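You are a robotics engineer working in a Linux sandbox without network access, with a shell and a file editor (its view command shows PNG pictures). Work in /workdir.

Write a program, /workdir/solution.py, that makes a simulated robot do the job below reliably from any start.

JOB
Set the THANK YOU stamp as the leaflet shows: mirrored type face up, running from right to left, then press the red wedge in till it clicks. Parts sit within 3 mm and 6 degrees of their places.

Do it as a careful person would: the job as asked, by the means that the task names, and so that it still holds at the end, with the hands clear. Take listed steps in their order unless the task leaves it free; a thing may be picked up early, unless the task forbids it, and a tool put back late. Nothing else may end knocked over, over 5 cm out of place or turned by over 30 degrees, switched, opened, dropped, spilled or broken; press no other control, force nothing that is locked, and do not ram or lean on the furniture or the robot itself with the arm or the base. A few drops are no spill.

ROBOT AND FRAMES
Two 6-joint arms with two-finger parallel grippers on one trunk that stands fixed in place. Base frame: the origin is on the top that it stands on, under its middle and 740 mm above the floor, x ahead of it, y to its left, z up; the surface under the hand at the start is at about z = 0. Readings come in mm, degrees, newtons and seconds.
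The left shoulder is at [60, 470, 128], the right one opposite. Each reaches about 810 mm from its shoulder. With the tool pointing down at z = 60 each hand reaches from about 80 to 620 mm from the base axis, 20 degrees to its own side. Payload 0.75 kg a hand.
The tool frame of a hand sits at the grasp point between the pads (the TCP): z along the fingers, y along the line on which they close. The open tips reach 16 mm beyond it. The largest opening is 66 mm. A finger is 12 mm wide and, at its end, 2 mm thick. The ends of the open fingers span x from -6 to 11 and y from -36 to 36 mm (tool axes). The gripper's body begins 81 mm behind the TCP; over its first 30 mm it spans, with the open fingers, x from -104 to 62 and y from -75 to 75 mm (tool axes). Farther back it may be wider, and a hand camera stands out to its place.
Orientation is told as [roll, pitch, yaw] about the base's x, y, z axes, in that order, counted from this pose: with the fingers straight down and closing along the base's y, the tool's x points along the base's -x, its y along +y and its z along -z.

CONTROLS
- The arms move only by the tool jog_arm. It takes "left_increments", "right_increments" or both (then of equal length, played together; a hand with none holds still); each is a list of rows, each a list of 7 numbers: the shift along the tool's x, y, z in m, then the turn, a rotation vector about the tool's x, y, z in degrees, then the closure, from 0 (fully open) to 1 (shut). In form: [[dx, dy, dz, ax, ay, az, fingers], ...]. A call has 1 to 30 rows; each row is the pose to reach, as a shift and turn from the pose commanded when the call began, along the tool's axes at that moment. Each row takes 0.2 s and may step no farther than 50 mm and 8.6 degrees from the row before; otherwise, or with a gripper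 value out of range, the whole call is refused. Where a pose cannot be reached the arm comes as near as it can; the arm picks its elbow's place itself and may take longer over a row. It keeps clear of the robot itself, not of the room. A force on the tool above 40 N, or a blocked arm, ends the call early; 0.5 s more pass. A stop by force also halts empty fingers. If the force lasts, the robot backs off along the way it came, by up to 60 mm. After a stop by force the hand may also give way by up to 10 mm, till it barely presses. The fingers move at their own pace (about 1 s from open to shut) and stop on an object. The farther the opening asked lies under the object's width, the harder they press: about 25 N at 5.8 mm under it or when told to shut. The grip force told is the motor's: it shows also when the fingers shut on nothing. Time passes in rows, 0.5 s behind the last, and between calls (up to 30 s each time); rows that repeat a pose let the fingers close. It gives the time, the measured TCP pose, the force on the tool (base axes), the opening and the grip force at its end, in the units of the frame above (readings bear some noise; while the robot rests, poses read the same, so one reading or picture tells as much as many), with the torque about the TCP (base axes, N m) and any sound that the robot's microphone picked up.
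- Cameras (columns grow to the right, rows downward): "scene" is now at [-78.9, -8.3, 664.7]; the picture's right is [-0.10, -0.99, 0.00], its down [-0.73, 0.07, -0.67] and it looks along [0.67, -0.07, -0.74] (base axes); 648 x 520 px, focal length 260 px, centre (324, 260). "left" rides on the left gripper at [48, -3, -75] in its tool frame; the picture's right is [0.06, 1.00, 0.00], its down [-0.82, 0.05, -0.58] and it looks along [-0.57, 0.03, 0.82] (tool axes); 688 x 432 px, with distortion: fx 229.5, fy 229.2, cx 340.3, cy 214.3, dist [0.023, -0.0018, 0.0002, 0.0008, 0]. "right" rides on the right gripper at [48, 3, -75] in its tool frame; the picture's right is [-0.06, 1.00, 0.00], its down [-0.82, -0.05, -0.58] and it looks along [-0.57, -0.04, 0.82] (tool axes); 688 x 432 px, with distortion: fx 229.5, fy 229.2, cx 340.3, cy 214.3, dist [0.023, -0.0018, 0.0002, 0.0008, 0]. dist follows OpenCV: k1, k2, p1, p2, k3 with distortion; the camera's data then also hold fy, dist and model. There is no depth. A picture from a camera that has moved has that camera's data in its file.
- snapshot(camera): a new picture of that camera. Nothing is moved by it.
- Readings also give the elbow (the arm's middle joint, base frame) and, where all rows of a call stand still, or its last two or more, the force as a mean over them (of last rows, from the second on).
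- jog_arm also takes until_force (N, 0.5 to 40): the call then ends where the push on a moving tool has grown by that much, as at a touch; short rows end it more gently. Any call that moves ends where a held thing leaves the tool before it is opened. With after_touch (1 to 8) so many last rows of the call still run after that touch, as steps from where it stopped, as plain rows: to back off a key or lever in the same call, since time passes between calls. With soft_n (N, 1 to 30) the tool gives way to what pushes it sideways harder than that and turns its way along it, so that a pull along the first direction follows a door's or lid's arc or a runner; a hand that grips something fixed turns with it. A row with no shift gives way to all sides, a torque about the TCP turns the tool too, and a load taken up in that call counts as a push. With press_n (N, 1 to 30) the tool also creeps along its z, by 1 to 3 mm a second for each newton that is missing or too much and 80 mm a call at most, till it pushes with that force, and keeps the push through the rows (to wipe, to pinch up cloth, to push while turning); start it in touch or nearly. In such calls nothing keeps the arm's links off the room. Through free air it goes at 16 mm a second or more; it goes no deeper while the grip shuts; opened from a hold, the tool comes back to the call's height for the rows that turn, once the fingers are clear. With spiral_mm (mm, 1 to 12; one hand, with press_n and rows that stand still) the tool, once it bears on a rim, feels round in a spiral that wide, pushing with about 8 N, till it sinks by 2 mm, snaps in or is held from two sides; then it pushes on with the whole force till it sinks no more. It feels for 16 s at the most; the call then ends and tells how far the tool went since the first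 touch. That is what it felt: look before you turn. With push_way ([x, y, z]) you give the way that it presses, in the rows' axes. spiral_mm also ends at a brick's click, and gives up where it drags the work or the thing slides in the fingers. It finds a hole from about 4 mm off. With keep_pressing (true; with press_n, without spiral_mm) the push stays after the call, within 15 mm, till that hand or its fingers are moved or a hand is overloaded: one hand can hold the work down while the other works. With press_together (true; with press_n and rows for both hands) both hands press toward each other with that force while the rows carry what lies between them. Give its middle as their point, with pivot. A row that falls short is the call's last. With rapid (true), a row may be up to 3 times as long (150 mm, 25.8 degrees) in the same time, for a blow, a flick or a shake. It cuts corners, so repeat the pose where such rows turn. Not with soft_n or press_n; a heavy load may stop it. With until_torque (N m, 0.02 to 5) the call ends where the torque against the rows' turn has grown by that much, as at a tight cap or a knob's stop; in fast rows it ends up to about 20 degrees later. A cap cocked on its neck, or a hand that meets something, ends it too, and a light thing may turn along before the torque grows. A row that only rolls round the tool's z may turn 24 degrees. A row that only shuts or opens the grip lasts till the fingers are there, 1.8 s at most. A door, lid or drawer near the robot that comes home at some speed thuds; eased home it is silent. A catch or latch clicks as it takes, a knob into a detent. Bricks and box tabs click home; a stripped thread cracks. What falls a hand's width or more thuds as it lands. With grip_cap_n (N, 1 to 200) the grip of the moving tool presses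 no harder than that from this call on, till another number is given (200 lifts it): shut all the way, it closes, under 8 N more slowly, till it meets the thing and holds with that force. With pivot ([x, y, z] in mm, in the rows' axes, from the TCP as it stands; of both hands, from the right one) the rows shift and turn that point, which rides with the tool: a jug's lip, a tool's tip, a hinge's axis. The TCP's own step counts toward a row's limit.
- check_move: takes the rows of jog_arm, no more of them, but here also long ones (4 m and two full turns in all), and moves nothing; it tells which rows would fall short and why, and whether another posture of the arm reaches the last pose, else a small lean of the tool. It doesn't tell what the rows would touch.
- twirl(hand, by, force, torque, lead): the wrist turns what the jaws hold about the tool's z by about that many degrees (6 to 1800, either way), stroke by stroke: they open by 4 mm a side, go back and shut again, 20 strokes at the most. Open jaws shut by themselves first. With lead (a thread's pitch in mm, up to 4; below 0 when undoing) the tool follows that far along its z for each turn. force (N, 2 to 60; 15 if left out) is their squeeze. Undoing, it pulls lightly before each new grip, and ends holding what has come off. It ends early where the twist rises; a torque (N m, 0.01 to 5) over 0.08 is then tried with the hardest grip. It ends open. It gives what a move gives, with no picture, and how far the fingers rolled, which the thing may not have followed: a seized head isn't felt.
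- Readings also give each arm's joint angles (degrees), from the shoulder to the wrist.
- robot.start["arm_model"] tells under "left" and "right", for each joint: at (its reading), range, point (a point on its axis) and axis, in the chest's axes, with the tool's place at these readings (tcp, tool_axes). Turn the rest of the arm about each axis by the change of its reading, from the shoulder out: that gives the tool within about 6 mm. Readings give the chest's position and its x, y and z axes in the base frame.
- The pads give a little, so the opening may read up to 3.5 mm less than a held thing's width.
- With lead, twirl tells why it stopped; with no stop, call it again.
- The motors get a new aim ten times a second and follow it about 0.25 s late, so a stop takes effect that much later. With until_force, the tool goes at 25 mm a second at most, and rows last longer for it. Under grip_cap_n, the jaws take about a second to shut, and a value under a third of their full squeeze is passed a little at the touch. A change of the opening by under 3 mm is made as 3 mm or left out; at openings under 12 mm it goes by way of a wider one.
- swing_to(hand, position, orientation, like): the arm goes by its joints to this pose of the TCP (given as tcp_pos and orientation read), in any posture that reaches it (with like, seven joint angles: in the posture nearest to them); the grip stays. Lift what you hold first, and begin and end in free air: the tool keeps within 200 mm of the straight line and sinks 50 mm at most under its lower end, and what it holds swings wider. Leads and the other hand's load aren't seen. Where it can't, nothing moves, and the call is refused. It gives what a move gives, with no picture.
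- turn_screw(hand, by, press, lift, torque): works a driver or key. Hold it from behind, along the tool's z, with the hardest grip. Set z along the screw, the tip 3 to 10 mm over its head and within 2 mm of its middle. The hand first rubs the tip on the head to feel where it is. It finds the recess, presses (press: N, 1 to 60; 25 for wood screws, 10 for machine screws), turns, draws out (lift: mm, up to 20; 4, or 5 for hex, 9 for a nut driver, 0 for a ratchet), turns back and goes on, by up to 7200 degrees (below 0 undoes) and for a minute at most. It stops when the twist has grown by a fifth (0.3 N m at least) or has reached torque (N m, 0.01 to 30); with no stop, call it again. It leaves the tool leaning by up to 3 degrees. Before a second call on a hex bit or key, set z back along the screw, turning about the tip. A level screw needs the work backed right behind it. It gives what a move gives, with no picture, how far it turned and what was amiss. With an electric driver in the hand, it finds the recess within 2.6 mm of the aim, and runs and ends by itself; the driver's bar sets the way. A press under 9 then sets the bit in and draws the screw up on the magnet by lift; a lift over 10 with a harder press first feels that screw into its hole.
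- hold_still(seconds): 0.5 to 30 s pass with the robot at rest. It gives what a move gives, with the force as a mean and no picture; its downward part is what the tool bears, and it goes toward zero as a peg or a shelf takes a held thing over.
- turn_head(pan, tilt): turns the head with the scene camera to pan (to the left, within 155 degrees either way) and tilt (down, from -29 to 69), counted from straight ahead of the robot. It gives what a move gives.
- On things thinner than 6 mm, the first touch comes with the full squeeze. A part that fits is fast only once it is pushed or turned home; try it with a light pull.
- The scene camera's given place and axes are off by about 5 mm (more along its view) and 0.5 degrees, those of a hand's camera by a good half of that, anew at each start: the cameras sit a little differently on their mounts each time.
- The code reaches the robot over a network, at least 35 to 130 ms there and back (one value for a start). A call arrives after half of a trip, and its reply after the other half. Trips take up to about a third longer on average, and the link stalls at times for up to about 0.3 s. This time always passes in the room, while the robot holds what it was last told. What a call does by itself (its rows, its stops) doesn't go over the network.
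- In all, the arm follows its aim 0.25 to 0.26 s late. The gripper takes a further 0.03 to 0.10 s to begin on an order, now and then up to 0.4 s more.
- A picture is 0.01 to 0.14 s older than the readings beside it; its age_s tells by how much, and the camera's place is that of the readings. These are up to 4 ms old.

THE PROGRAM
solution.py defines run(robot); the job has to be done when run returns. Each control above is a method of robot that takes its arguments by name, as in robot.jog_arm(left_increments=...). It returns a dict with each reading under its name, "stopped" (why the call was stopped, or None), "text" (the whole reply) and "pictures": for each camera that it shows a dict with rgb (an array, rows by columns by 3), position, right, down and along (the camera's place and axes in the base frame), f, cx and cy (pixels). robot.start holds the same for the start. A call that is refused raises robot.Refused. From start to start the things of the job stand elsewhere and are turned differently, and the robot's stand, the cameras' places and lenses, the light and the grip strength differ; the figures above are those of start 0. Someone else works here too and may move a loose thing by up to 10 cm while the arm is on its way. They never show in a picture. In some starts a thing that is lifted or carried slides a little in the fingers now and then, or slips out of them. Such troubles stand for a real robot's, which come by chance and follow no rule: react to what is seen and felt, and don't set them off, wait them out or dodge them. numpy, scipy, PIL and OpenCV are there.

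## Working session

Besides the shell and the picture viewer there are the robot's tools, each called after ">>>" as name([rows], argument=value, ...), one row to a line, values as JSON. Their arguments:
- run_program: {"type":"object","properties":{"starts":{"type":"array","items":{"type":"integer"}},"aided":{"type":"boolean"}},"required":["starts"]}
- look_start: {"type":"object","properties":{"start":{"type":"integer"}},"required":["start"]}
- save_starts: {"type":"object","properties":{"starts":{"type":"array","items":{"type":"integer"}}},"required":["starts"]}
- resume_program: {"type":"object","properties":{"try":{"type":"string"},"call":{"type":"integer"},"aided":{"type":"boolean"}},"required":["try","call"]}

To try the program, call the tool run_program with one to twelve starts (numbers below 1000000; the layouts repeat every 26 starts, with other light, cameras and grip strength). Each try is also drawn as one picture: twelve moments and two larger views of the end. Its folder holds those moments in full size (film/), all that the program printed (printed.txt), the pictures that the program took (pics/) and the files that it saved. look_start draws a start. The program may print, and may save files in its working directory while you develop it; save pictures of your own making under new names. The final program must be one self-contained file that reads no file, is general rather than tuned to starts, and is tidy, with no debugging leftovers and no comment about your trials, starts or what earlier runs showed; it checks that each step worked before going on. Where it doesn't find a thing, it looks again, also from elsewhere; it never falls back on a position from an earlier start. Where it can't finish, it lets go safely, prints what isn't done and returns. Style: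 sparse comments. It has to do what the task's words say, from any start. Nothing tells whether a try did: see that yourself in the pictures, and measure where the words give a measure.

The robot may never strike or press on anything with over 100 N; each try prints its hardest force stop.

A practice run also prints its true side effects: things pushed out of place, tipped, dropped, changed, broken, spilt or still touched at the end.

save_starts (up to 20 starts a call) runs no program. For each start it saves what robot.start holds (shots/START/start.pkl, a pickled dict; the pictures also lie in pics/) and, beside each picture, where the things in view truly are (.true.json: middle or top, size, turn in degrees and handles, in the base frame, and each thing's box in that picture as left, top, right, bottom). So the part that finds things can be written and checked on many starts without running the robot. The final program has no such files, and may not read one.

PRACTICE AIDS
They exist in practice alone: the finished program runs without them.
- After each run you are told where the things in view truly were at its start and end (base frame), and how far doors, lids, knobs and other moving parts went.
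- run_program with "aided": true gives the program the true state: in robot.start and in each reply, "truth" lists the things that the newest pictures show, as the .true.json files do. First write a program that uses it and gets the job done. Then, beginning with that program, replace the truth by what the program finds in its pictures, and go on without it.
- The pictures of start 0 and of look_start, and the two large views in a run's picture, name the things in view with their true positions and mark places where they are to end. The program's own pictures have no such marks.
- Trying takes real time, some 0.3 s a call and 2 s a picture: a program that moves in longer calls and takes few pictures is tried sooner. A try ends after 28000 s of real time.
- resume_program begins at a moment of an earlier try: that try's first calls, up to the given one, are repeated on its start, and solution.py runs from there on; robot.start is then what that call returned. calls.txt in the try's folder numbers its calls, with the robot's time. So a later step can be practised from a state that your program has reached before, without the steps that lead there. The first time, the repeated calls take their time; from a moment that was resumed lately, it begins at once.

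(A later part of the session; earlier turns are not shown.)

View /workdir/runs/009_start1/film.png

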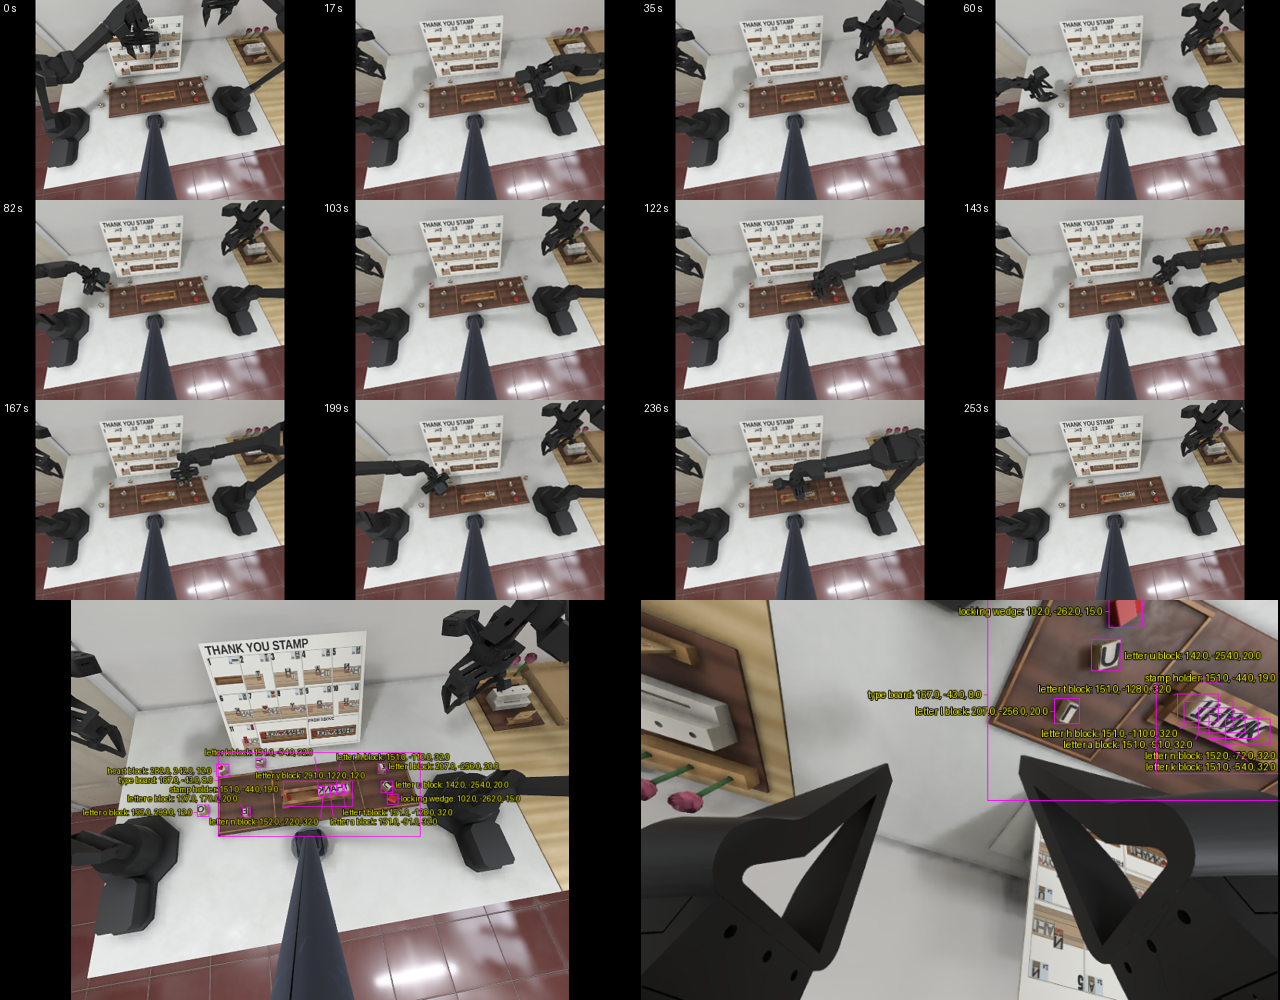

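>>> run_program(starts=[1,4,14,20], aided=true)

```text
start 1: the program ran to its end; ended at 331 s after 203 calls; force stops 0; side effects: none; picture: runs/010_start1/film.png
truly, at the start (base frame, mm): letter t block middle [241.0, 272.0, 16.0], turned 165.0 degrees; letter h block middle [190.0, -310.0, 20.0], turned 19.0 degrees; letter a block middle [217.0, -196.0, 20.0], turned -180.0 degrees; letter n block middle [207.0, 163.0, 20.0], turned 32.0 degrees; letter k block middle [241.0, -370.0, 12.0], turned -107.0 degrees; heart block middle [282.0, 242.0, 12.0], turned -65.0 degrees; letter y block middle [291.0, 122.0, 12.0], turned 162.0 degrees; letter o block middle [155.0, 299.0, 12.0], turned -82.0 degrees; letter u block middle [142.0, -254.0, 20.0], turned 125.0 degrees; locking wedge middle [102.0, -262.0, 15.0], turned 144.0 degrees; leaflet middle [426.0, -9.0, 133.0], turned -92.0 degrees; stamp holder middle [152.0, -43.0, 19.0], turned -90.0 degrees; type board middle [167.0, -43.0, 8.0], turned -90.0 degrees; letter e block middle [127.0, 170.0, 20.0], turned -95.0 degrees; letter l block middle [207.0, -256.0, 20.0], turned -87.0 degrees
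truly, at the end (base frame, mm): letter t block middle [152.0, -130.0, 32.0], turned -90.0 degrees; letter h block middle [152.0, -112.0, 32.0], turned 90.0 degrees; letter a block middle [152.0, -93.0, 32.0], turned -90.0 degrees; letter n block middle [152.0, -75.0, 32.0], turned 90.0 degrees; letter k block middle [152.0, -56.0, 32.0], turned -90.0 degrees; heart block middle [152.0, -37.0, 32.0], turned -90.0 degrees; letter y block middle [152.0, -17.0, 32.0], turned -90.0 degrees; letter o block middle [155.0, 299.0, 12.0], turned -82.0 degrees; letter u block middle [142.0, -257.0, 20.0], turned 125.0 degrees; locking wedge middle [102.0, -265.0, 15.0], turned 144.0 degrees; stamp holder middle [152.0, -46.0, 19.0], turned -90.0 degrees; type board middle [167.0, -46.0, 8.0], turned -90.0 degrees; letter e block middle [127.0, 168.0, 20.0], turned -95.0 degrees; letter l block middle [207.0, -259.0, 20.0], turned -87.0 degrees; leaflet middle [426.0, -9.0, 133.0], turned -92.0 degrees
CK[0] > LIMIT['time']: raise TimeoutError('dev limit')
                                                                                         ^^^^^^^^^^^^^^^^^^^^^^^^^^^^^^^
TimeoutError: dev limit

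calls 203 sim 331 real 637 cpu 18 mishaps ['203ack (most recent call last):\n  File "solutio']

start 4: the program ran to its end; ended at 334 s after 173 calls; force stops 1, the hardest at 40 N; side effects: none; picture: runs/010_start4/film.png
truly, at the start (base frame, mm): letter t block middle [232.0, 229.0, 20.0], turned -178.0 degrees; letter h block middle [190.0, -105.0, 20.0], turned 111.0 degrees; letter a block middle [150.0, -112.0, 20.0], turned -17.0 degrees; letter n block middle [174.0, 389.0, 12.0], turned 126.0 degrees; letter k block middle [215.0, -195.0, 20.0], turned -27.0 degrees; heart block middle [335.0, 214.0, 12.0], turned -61.0 degrees; letter y block middle [324.0, 312.0, 16.0], turned -49.0 degrees; letter o block middle [289.0, 400.0, 12.0], turned -120.0 degrees; letter u block middle [146.0, -209.0, 20.0], turned -134.0 degrees; locking wedge middle [199.0, -268.0, 7.0], turned -110.0 degrees; leaflet middle [470.0, 2.0, 133.0], turned -90.0 degrees; letter l block middle [257.0, -156.0, 20.0], turned -87.0 degrees; stamp holder middle [202.0, 57.0, 19.0], turned -90.0 degrees; type board middle [217.0, 57.0, 8.0], turned -90.0 degrees; letter e block middle [177.0, 270.0, 20.0], turned -95.0 degrees
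truly, at the end (base frame, mm): letter t block middle [267.0, 4.0, 16.0], turned 12.0 degrees; letter h block middle [267.0, 28.0, 20.0], turned 90.0 degrees; letter a block middle [202.0, 11.0, 32.0], turned -90.0 degrees; letter n block middle [174.0, 389.0, 12.0], turned 126.0 degrees; letter k block middle [215.0, -197.0, 20.0], turned -27.0 degrees; heart block middle [335.0, 214.0, 12.0], turned -61.0 degrees; letter y block middle [324.0, 312.0, 16.0], turned -48.0 degrees; letter o block middle [289.0, 400.0, 12.0], turned -120.0 degrees; letter u block middle [146.0, -211.0, 20.0], turned -134.0 degrees; locking wedge middle [199.0, -268.0, 7.0], turned -110.0 degrees; stamp holder middle [202.0, 56.0, 19.0], turned -90.0 degrees; type board middle [217.0, 55.0, 8.0], turned -90.0 degrees; letter l block middle [257.0, -158.0, 20.0], turned -87.0 degrees; leaflet middle [470.0, 2.0, 133.0], turned -90.0 degrees; letter e block middle [177.0, 268.0, 20.0], turned -95.0 degrees
CK[0] > LIMIT['time']: raise TimeoutError('dev limit')
                                                                                         ^^^^^^^^^^^^^^^^^^^^^^^^^^^^^^^
TimeoutError: dev limit

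calls 173 sim 334 real 617 cpu 21 mishaps ['132 go stopped in row 4 (right hand): the force', '173ack (most recent call last):\n  File "solutio']

start 14: the program ran to its end; ended at 333 s after 141 calls; force stops 0; side effects: none; picture: runs/010_start14/film.png
truly, at the start (base frame, mm): letter t block middle [195.0, 180.0, 8.0], turned 17.0 degrees; letter h block middle [350.0, -322.0, 12.0], turned 92.0 degrees; letter a block middle [269.0, -321.0, 12.0], turned -60.0 degrees; letter n block middle [443.0, 292.0, 12.0], turned 141.0 degrees; letter k block middle [278.0, -247.0, 20.0], turned 31.0 degrees; heart block middle [447.0, 175.0, 12.0], turned 19.0 degrees; letter y block middle [267.0, 180.0, 20.0], turned -15.0 degrees; letter o block middle [444.0, 225.0, 12.0], turned 108.0 degrees; letter u block middle [403.0, -308.0, 12.0], turned 65.0 degrees; locking wedge middle [278.0, -172.0, 15.0], turned 22.0 degrees; stamp holder middle [302.0, 7.0, 19.0], turned -90.0 degrees; type board middle [317.0, 7.0, 8.0], turned -90.0 degrees; letter l block middle [357.0, -206.0, 20.0], turned -87.0 degrees; letter e block middle [277.0, 220.0, 20.0], turned -95.0 degrees; leaflet middle [580.0, -56.0, 133.0], turned -91.0 degrees
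truly, at the end (base frame, mm): letter t block middle [195.0, 180.0, 8.0], turned 17.0 degrees; letter h block middle [350.0, -322.0, 12.0], turned 92.0 degrees; letter a block middle [269.0, -321.0, 12.0], turned -60.0 degrees; letter n block middle [443.0, 292.0, 12.0], turned 141.0 degrees; letter k block middle [278.0, -247.0, 20.0], turned 31.0 degrees; heart block middle [447.0, 175.0, 12.0], turned 19.0 degrees; letter y block middle [267.0, 180.0, 20.0], turned -15.0 degrees; letter o block middle [444.0, 225.0, 12.0], turned 108.0 degrees; letter u block middle [403.0, -308.0, 12.0], turned 65.0 degrees; locking wedge middle [278.0, -172.0, 15.0], turned 22.0 degrees; letter e block middle [277.0, 220.0, 20.0], turned -95.0 degrees; type board middle [317.0, 7.0, 8.0], turned -90.0 degrees; letter l block middle [357.0, -206.0, 20.0], turned -87.0 degrees; stamp holder middle [302.0, 7.0, 19.0], turned -90.0 degrees; leaflet middle [580.0, -56.0, 133.0], turned -91.0 degrees
CK[0] > LIMIT['time']: raise TimeoutError('dev limit')
                                                                                         ^^^^^^^^^^^^^^^^^^^^^^^^^^^^^^^
TimeoutError: dev limit

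calls 141 sim 333 real 556 cpu 30 mishaps [' 62 travel no free way', ' 90 travel no free way', '112 take the part is no longer there', '141ack (most recent call last):\n  File "solutio']

start 20: the program ran to its end; ended at 301 s after 197 calls; force stops 0; side effects: type h is still touched; picture: runs/010_start20/film.png
truly, at the start (base frame, mm): letter t block middle [370.0, 218.0, 20.0], turned -52.0 degrees; letter h block middle [185.0, -205.0, 20.0], turned 157.0 degrees; letter a block middle [206.0, -269.0, 12.0], turned 151.0 degrees; letter n block middle [362.0, 404.0, 12.0], turned -58.0 degrees; letter k block middle [169.0, -185.0, 20.0], turned 118.0 degrees; heart block middle [239.0, 406.0, 12.0], turned -19.0 degrees; letter y block middle [359.0, 362.0, 12.0], turned 110.0 degrees; letter o block middle [298.0, 372.0, 16.0], turned -151.0 degrees; letter u block middle [366.0, -240.0, 12.0], turned 141.0 degrees; locking wedge middle [217.0, -209.0, 15.0], turned 144.0 degrees; stamp holder middle [252.0, 60.0, 19.0], turned -102.0 degrees; letter l block middle [262.0, -160.0, 20.0], turned -99.0 degrees; type board middle [267.0, 57.0, 8.0], turned -102.0 degrees; letter e block middle [272.0, 274.0, 20.0], turned -107.0 degrees; leaflet middle [530.0, 48.0, 133.0], turned -89.0 degrees
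truly, at the end (base frame, mm): letter t block middle [236.0, -17.0, 32.0], turned -102.0 degrees; letter h block middle [186.0, 22.0, 21.0], turned 48.0 degrees; letter a block middle [241.0, 17.0, 35.0], turned -102.0 degrees; letter n block middle [362.0, 404.0, 12.0], turned -58.0 degrees; letter k block middle [169.0, -186.0, 20.0], turned 118.0 degrees; heart block middle [239.0, 406.0, 12.0], turned -19.0 degrees; letter y block middle [359.0, 362.0, 12.0], turned 110.0 degrees; letter o block middle [298.0, 372.0, 16.0], turned -151.0 degrees; locking wedge middle [264.0, -193.0, 15.0], turned 148.0 degrees; stamp holder middle [252.0, 60.0, 19.0], turned -102.0 degrees; type board middle [267.0, 56.0, 8.0], turned -102.0 degrees; letter l block middle [262.0, -160.0, 20.0], turned -99.0 degrees; letter e block middle [272.0, 273.0, 20.0], turned -107.0 degrees; leaflet middle [530.0, 48.0, 133.0], turned -89.0 degrees
CK[0] > LIMIT['time']: raise TimeoutError('dev limit')
                                                                                         ^^^^^^^^^^^^^^^^^^^^^^^^^^^^^^^
TimeoutError: dev limit

calls 197 sim 301 real 596 cpu 18 mishaps ["103 set_in_row the part doesn't go in", '190 set_in_row the part sits badly in the finge', '194 travel the arm fell short', '197 travel the arm fell short', '197ack (most recent call last):\n  File "solutio']
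```

```bash
cd /workdir; ls; wc -l src/*.py dev/*.py; cat build.sh; ls runs | tail -20
```

```text
build.sh
dev
pics
runs
shots
solution.py
src
start0
   106 src/a_geom.py
   162 src/b_view.py
    39 src/c_finger.py
    98 src/d_board.py
   108 src/e_kin.py
   124 src/f_shape.py
   182 src/g_find.py
   193 src/h_arm.py
   161 src/i_plan.py
   369 src/j_job.py
    25 dev/boardba.py
    60 dev/boardfit.py
    16 dev/cam.py
     9 dev/data.py
    34 dev/dim.py
    67 dev/fingers.py
    11 dev/fr1.py
    31 dev/fr2.py
    13 dev/fr3.py
    20 dev/fr4.py
    13 dev/fr5.py
    10 dev/fr6.py
    14 dev/fr7.py
    17 dev/glyph.py
    27 dev/kin.py
    21 dev/kinerr.py
    39 dev/kinerr2.py
    20 dev/leaf.py
    23 dev/lib0.py
    59 dev/lib1.py
    50 dev/mock.py
    15 dev/mont.py
    44 dev/off.py
    15 dev/t1.py
    12 dev/t2.py
     7 dev/t3.py
    17 dev/t4.py
    10 dev/t5.py
    80 dev/tail.py
    15 dev/touch.py
    39 dev/tp.py
     9 dev/truth.py
  2384 total
#!/bin/bash
# usage: build.sh [final | extra.py]
cd /workdir
if [ "$1" = final ]; then cat src/*.py > solution.py; else cat src/*.py dev/tail.py $1 > solution.py; fi
python -c "exec(open('solution.py').read(), {'__name__':'x'})" && wc -l solution.py
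003_start3
004_start0
005_start0
006_start1
006_start14
006_start20
006_start4
007_start11
007_start16
007_start2
007_start7
008_start3
008_start9
009_start1
009_start14
009_start4
010_start1
010_start14
010_start20
010_start4
```

```bash
cd /workdir; cat src/a_geom.py src/b_view.py src/c_finger.py
```

```text
import functools
import itertools
import math
from dataclasses import dataclass, replace

import cv2
import numpy as np
from scipy.ndimage import maximum_filter, median_filter
from scipy.spatial.transform import Rotation

EX, EY, EZ = np.eye(3)
DOWN = np.diag([-1.0, 1.0, -1.0])
rad = np.radians
norm = np.linalg.norm


# Geometry (mm, radians)

def rot(v):
    return cv2.Rodrigues(np.asarray(v, float))[0]


def turn_y(a):
    c, s = math.cos(a), math.sin(a)
    return np.array([[c, 0, s], [0, 1, 0], [-s, 0, c]])


def turn_z(a):
    c, s = math.cos(a), math.sin(a)
    return np.array([[c, -s, 0], [s, c, 0], [0, 0, 1]])


def rotvec(R):
    return Rotation.from_matrix(R[:3, :3]).as_rotvec()


def pose(R=np.eye(3), p=(0, 0, 0)):
    T = np.eye(4)
    T[:3, :3], T[:3, 3] = R, p
    return T


def inv(T):
    return pose(T[:3, :3].T, -T[:3, :3].T @ T[:3, 3])


def apply(T, X):
    return np.asarray(X, float) @ T[:3, :3].T + T[:3, 3]


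def shifted(T, d):
    return pose(T[:3, :3], T[:3, 3] + d)


def screw(twist):
    v, w = twist[:3], twist[3:]
    return pose(rot(w), v + np.cross(w, v) / 2 + np.cross(w, np.cross(w, v)) / 6)


def twists_in(T, B):
    """Twists (columns of B, about the origin of T's parent frame) in the frame T."""
    R = T[:3, :3].T
    return np.vstack([R @ (B[:3] + np.cross(B[3:].T, T[:3, 3]).T), R @ B[3:]])


def spread(shift, degrees):
    return np.diag(np.r_[np.ones(3) * shift, np.ones(3) * rad(degrees)])


def gap(A, B):
    return np.r_[A[:3, 3] - B[:3, 3], rotvec(A[:3, :3] @ B[:3, :3].T)]


def box(x, y, z):
    return np.array([sorted(x), sorted(y), sorted(z)], float).T


def hidden(P, eye, boxes):
    """Which of the points P a box (pose, corners) hides from the eye."""
    out = np.zeros(len(P), bool)
    for T, (lo, hi) in boxes:
        back = inv(T)
        p = apply(back, P)
        d = apply(back, eye) - p + 1e-9
        a, b = (lo + 0.3 - p) / d, (hi - 0.3 - p) / d
        near, far = np.minimum(a, b).max(1), np.maximum(a, b).min(1)
        out |= (near < far) & (far > 0) & (near < 1)
    return out



class Solids:
    def __init__(self, boxes):
        self.turns = np.array([T[:3, :3] for T, _ in boxes])
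        self.middles = np.array([apply(T, corners.mean(0)) for T, corners in boxes])
        self.halves = np.array([(hi - lo) / 2 for _, (lo, hi) in boxes])

    def apart(self, P, which=slice(None)):
        out = np.abs((P - self.middles[which, None]) @ self.turns[which]) - self.halves[which, None]
        return norm(np.maximum(out, 0), axis=2) + np.minimum(out.max(2), 0)

    def distance(self, P, reach=20):
        """Each point's distance from the nearest box (below 0 inside it), exact up to reach."""
        middle = P.mean(0)
        near = self.apart(middle[None])[:, 0] < norm(P - middle, axis=1).max() + reach
        return self.apart(P, near).min(0, initial=reach)

# Pictures and the fitting of edge models to them

class View:
    def __init__(self, pic):
        self.img = pic["rgb"].astype(np.float32)
        self.focal = np.array([pic["f"], pic.get("fy", pic["f"])])
        self.centre = np.array([pic["cx"], pic["cy"]], float)
        self.dist = np.array(pic.get("dist", np.zeros(5)), float)
        u, _, vt = np.linalg.svd(np.array([pic["right"], pic["down"], pic["along"]]).T)
        self.cam = pose(u @ vt, pic["position"])
        self.clear = np.ones(self.img.shape[:2], np.uint8)

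    def hue(self):
        """Above 0 for bare wood, below 0 for red, about 0 for the table, the board and the type faces."""
        h = np.log(cv2.GaussianBlur(self.img, (0, 0), 0.8) + 12) @ np.array([-0.35, 1, -0.65], np.float32)
        return h - np.median(h[self.img[..., 1] > 60])

    def project(self, X):
        depth = np.maximum(X[..., 2], 1.0)
        x, y = np.clip(X[..., 0] / depth, -2.5, 2.5), np.clip(X[..., 1] / depth, -2.5, 2.5)
        k1, k2, p1, p2, k3 = self.dist
        r = x * x + y * y
        f = 1 + np.minimum(r, 4) * (k1 + np.minimum(r, 4) * (k2 + np.minimum(r, 4) * k3))
        xy = [x * f + 2 * p1 * x * y + p2 * (r + 2 * x * x), y * f + 2 * p2 * x * y + p1 * (r + 2 * y * y)]
        return np.stack(xy, -1) * self.focal + self.centre

    def pixels(self, X):
        return self.project(apply(inv(self.cam), X))

    def on_level(self, uv, z):
        K = np.array([[self.focal[0], 0, self.centre[0]], [0, self.focal[1], self.centre[1]], [0, 0, 1]])
        xy = cv2.undistortPoints(np.array(uv, float).reshape(-1, 1, 2), K, self.dist)[:, 0]
        d = np.c_[xy, np.ones(len(xy))] @ self.cam[:3, :3].T
        return self.cam[:3, 3] + d * (z - self.cam[2, 3]) / np.minimum(d[:, 2:], -1e-3)

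    def at(self, uv, img=None, mode=cv2.INTER_LINEAR):
        grid = uv.reshape(uv.shape[0], -1, 2).astype(np.float32)
        img = self.img if img is None else img
        return cv2.remap(img, grid, None, mode).reshape(uv.shape[:-1] + img.shape[2:])

    def sees(self, uv):
        return self.at(uv, self.clear, cv2.INTER_NEAREST) > 0


def edge(a, b, inward, tint, step, weight=1.0):
    """Samples of an edge: point, direction, way into its face, colour step into the face, weight."""
    a, b = np.array(a, float), np.array(b, float)
    n = max(1, round(norm(b - a) / step))
    rest = np.r_[(b - a) / norm(b - a), inward, np.array(tint) / max(norm(tint), 1e-9), weight]
    return np.c_[a + np.outer((np.arange(n) + 0.5) / n, b - a), np.tile(rest, (n, 1))]


def frame(x, y, z, tint, step, weight=1.0, sides=range(4), hole=False):
    """Edges of a level rectangle; its sides count from y[0] by way of x[1]."""
    c = np.array([(x[0], y[0], z), (x[1], y[0], z), (x[1], y[1], z), (x[0], y[1], z)], float)
    out = []
    for i in sides:
        a, b, inward = c[i], c[(i + 1) % 4], (c[i - 1] - c[i]) * (-1 if hole else 1)
        out.append(edge(a, b, inward / norm(inward), tint, step, weight))
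    return np.vstack(out)


class Profiles:
    """The colour steps across a model's edges, and how the edges move with a twist of the model."""
    STEP = 0.5

    def __init__(self, views, edges_of, T, reach):
        k = int(reach / self.STEP)
        self.offsets = np.arange(-k, k + 1) * self.STEP
        rows = [self.sample(v, edges_of(v, T), inv(v.cam) @ T, k) for v in views]
        rows = [r for r in rows if r]
        self.count = sum(len(r[0]) for r in rows)
        if rows:
            self.edges, self.seen, self.raw, self.strength, self.jacobian = map(np.concatenate, zip(*rows))
            self.weight = self.edges[:, 12]

    def sample(self, view, E, T, k):
        X = apply(T, E[:, :3])
        uv = view.project(X)
        keep = (X[:, 2] > 15) & view.sees(uv) if len(E) else np.zeros(0, bool)
        if not keep.any():
            return None
        E, X, uv = E[keep], X[keep], uv[keep]
        along = view.project(X + 0.1 * E[:, 3:6] @ T[:3, :3].T) - uv
        inward = view.project(X + 0.1 * E[:, 6:9] @ T[:3, :3].T) - uv
        along /= norm(along, axis=1, keepdims=True) + 1e-9
        n = along[:, ::-1] * [1, -1]
        n *= np.where((n * inward).sum(1) < 0, -1, 1)[:, None]
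        line = uv[:, None] + n[:, None] * (np.arange(-k - 2, k + 3) * self.STEP)[:, None]
        colour = sum(view.at(line + along[:, None] * d) for d in (-1, 0, 1)) / 3
        seen = view.sees(line)
        seen = seen[:, 4:] & seen[:, :-4]
        step = colour[:, 4:] - colour[:, :-4]
        level = 6 + 0.9 * colour.mean(2).max(1, keepdims=True) ** 0.5
        signed = (step * E[:, None, 9:12]).sum(2)
        raw = np.where(E[:, 9:12].any(1)[:, None], signed, norm(step, axis=2)) * seen
        g = n * view.focal / X[:, 2:]
        g = np.c_[g, -(g * X[:, :2]).sum(1) / X[:, 2]] @ T[:3, :3]
        return E, seen, raw, np.maximum(raw, 0) ** 2 / (raw ** 2 + level ** 2), np.c_[g, np.cross(E[:, :3], g)]

    def score(self, shifts, blur):
        soft = cv2.dilate(self.strength, np.ones((1, 2 * int(blur) + 1), np.uint8))
        soft = cv2.GaussianBlur(soft, (0, 1), blur / self.STEP) if blur else soft
        soft = np.pad(soft * self.weight[:, None], ((0, 0), (1, 1)))
        i = np.clip(np.rint((shifts - self.offsets[0]) / self.STEP).astype(int) + 1, 0, soft.shape[1] - 1)
        return soft[np.arange(self.count), i].sum(-1)

    def peaks(self, shifts, window):
        inner = self.raw[:, 1:-1]
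        top = (inner >= self.raw[:, :-2]) & (inner >= self.raw[:, 2:]) & self.seen[:, :-2] & self.seen[:, 2:]
        near = np.exp(-0.5 * ((self.offsets[1:-1] - shifts[:, None]) / window) ** 2)
        value = top * np.sqrt(np.maximum(inner, 0)) * self.strength[:, 1:-1] * near
        row, i = np.arange(self.count), value.argmax(1) + 1
        a, b, c = self.raw[row, i - 1], self.raw[row, i], self.raw[row, i + 1]
        where = self.offsets[i] + self.STEP * np.clip(0.5 * (a - c) / np.minimum(a - 2 * b + c, -1e-6), -1, 1)
        return where, self.strength[row, i] * (value.max(1) > 0)

    def settle(self, B, z0, dz, windows):
        J = self.jacobian @ B
        for window in windows:
            where, strength = self.peaks(J @ dz, window)
            for _ in range(2):
                w = self.weight * strength / (1 + ((where - J @ dz) / (0.6 * window)) ** 2) ** 2 / max(window, 1) ** 2
                info = J.T @ (J * w[:, None])
                dz = np.linalg.solve(info + np.eye(len(dz)), J.T @ (w * where) - z0)
        support = strength / (1 + ((where - J @ dz) / 0.9) ** 2) ** 2
        return dz, info, support


class Fit:
    """Pose of a model in some views: the guess moved by the twists B @ z, z being unit normal."""

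    def __init__(self, views, edges_of, guess, B, search=0):
        self.T, self.z, self.info = guess, np.zeros(B.shape[1]), np.zeros((B.shape[1],) * 2)
        rounds = [(search, None)] * bool(search) + [(6, (3, 2, 1.5)), (3.5, (1.3, 1, 1))]
        for reach, windows in rounds:
            p = Profiles(views, edges_of, self.T, reach)
            if p.count < 6:
                self.quality = self.mass = 0.0
                return
            if windows is None:
                self.z = self.search(p, B)
            else:
                dz, self.info, support = p.settle(B, self.z, 0 * self.z, windows)
                self.z = self.z + dz
                self.mass = float(support @ p.weight)
                self.quality = self.mass / p.weight.sum()
            self.T = guess @ screw(B @ self.z)

    @staticmethod
    def search(p, B):
        rng = np.random.default_rng(0)
        J = p.jacobian @ B
        Z = rng.normal(0, 1.1, (2500, B.shape[1]))
        for blur, scale in ((3.0, 0.2), (2.0, 0.0)):
            best = Z[np.argsort(0.5 * (Z ** 2).sum(1) - p.score(Z @ J.T, blur))[:40]]
            Z = np.repeat(best, 40, 0) + rng.normal(0, scale, (1600, B.shape[1]))
        ends = np.array([p.settle(B, 0 * z, z, (4, 2.5, 1.5))[0] for z in [0 * best[0], *best[:24:3]]])
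        return ends[np.argmax(p.score(ends @ J.T, 0.6) - 0.5 * (ends ** 2).sum(1))]



# The gripper as its own camera sees it (tool frame)

TIP = np.array([4.5, 0.0, 16.0])
DARK, LIGHT, ANY = (-1, -1, -1), (1, 1, 1), (0, 0, 0)
WOOD, RED = (0.75, 0.65, -0.05), (0.3, -0.7, -0.55)


def finger_edges(opening):
    out = []
    h = opening / 2
    for s in (-1, 1):
        for a, b, inward, step in (((8.1, h - 0.73, 14.2), (1.2, h - 0.73, 14.2), (0, 1, -0.3), 1.2),
                                   ((-0.9, h - 0.56, 12.5), (-20.9, h + 4.83, -43.8), (0.3, 1, 0), 2),
                                   ((9.86, h + 1.07, 12.7), (15.75, h + 13.8, -16.8), (-1, 0, -0.3), 1.6),
                                   ((26.45, h + 17, -45), (26.45, h + 23, -45), (-1, 0, -1), 0.8)):
            out.append(edge(*np.array([a, b, inward]) * [1, s, 1], DARK, step))
    return np.vstack(out)


def mask_fingers(view, mount, opening):
    blade = [(9.6, -0.7, 14.2), (-0.3, -0.7, 14.2), (9.6, 0.5, 14.2), (-25, 5.5, -55), (-19, 6, -68),
             (18, 6, -52), (19, 21.5, -34), (13, 24, -52)]
    slide = [(x, y, z) for x, z in ((26.5, -45), (26, -55), (20, -68), (-4, -68), (-4, -47)) for y in (4.5, 25.5)]
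    cover = np.zeros_like(view.clear)
    for s in (-1, 1):
        for part in (blade, slide):
            uv = view.project(apply(inv(mount), (np.array(part) + [0, opening / 2, 0]) * [1, s, 1]))
            cv2.fillConvexPoly(cover, cv2.convexHull(np.rint(uv).astype(np.int32)), 1)
    view.clear = 1 - cv2.dilate(cover, np.ones((5, 5), np.uint8))


def find_mount(views, opening, told):
    """The hand camera's pose in the tool frame, from views of the fingers."""
    for view in views:
        view.cam = told
    fit = Fit(views, lambda v, T: finger_edges(opening), np.eye(4), twists_in(inv(told), spread([3, 3, 4], 0.25)), 40)
    return inv(fit.T) @ told if fit.quality > 0.25 else told
```

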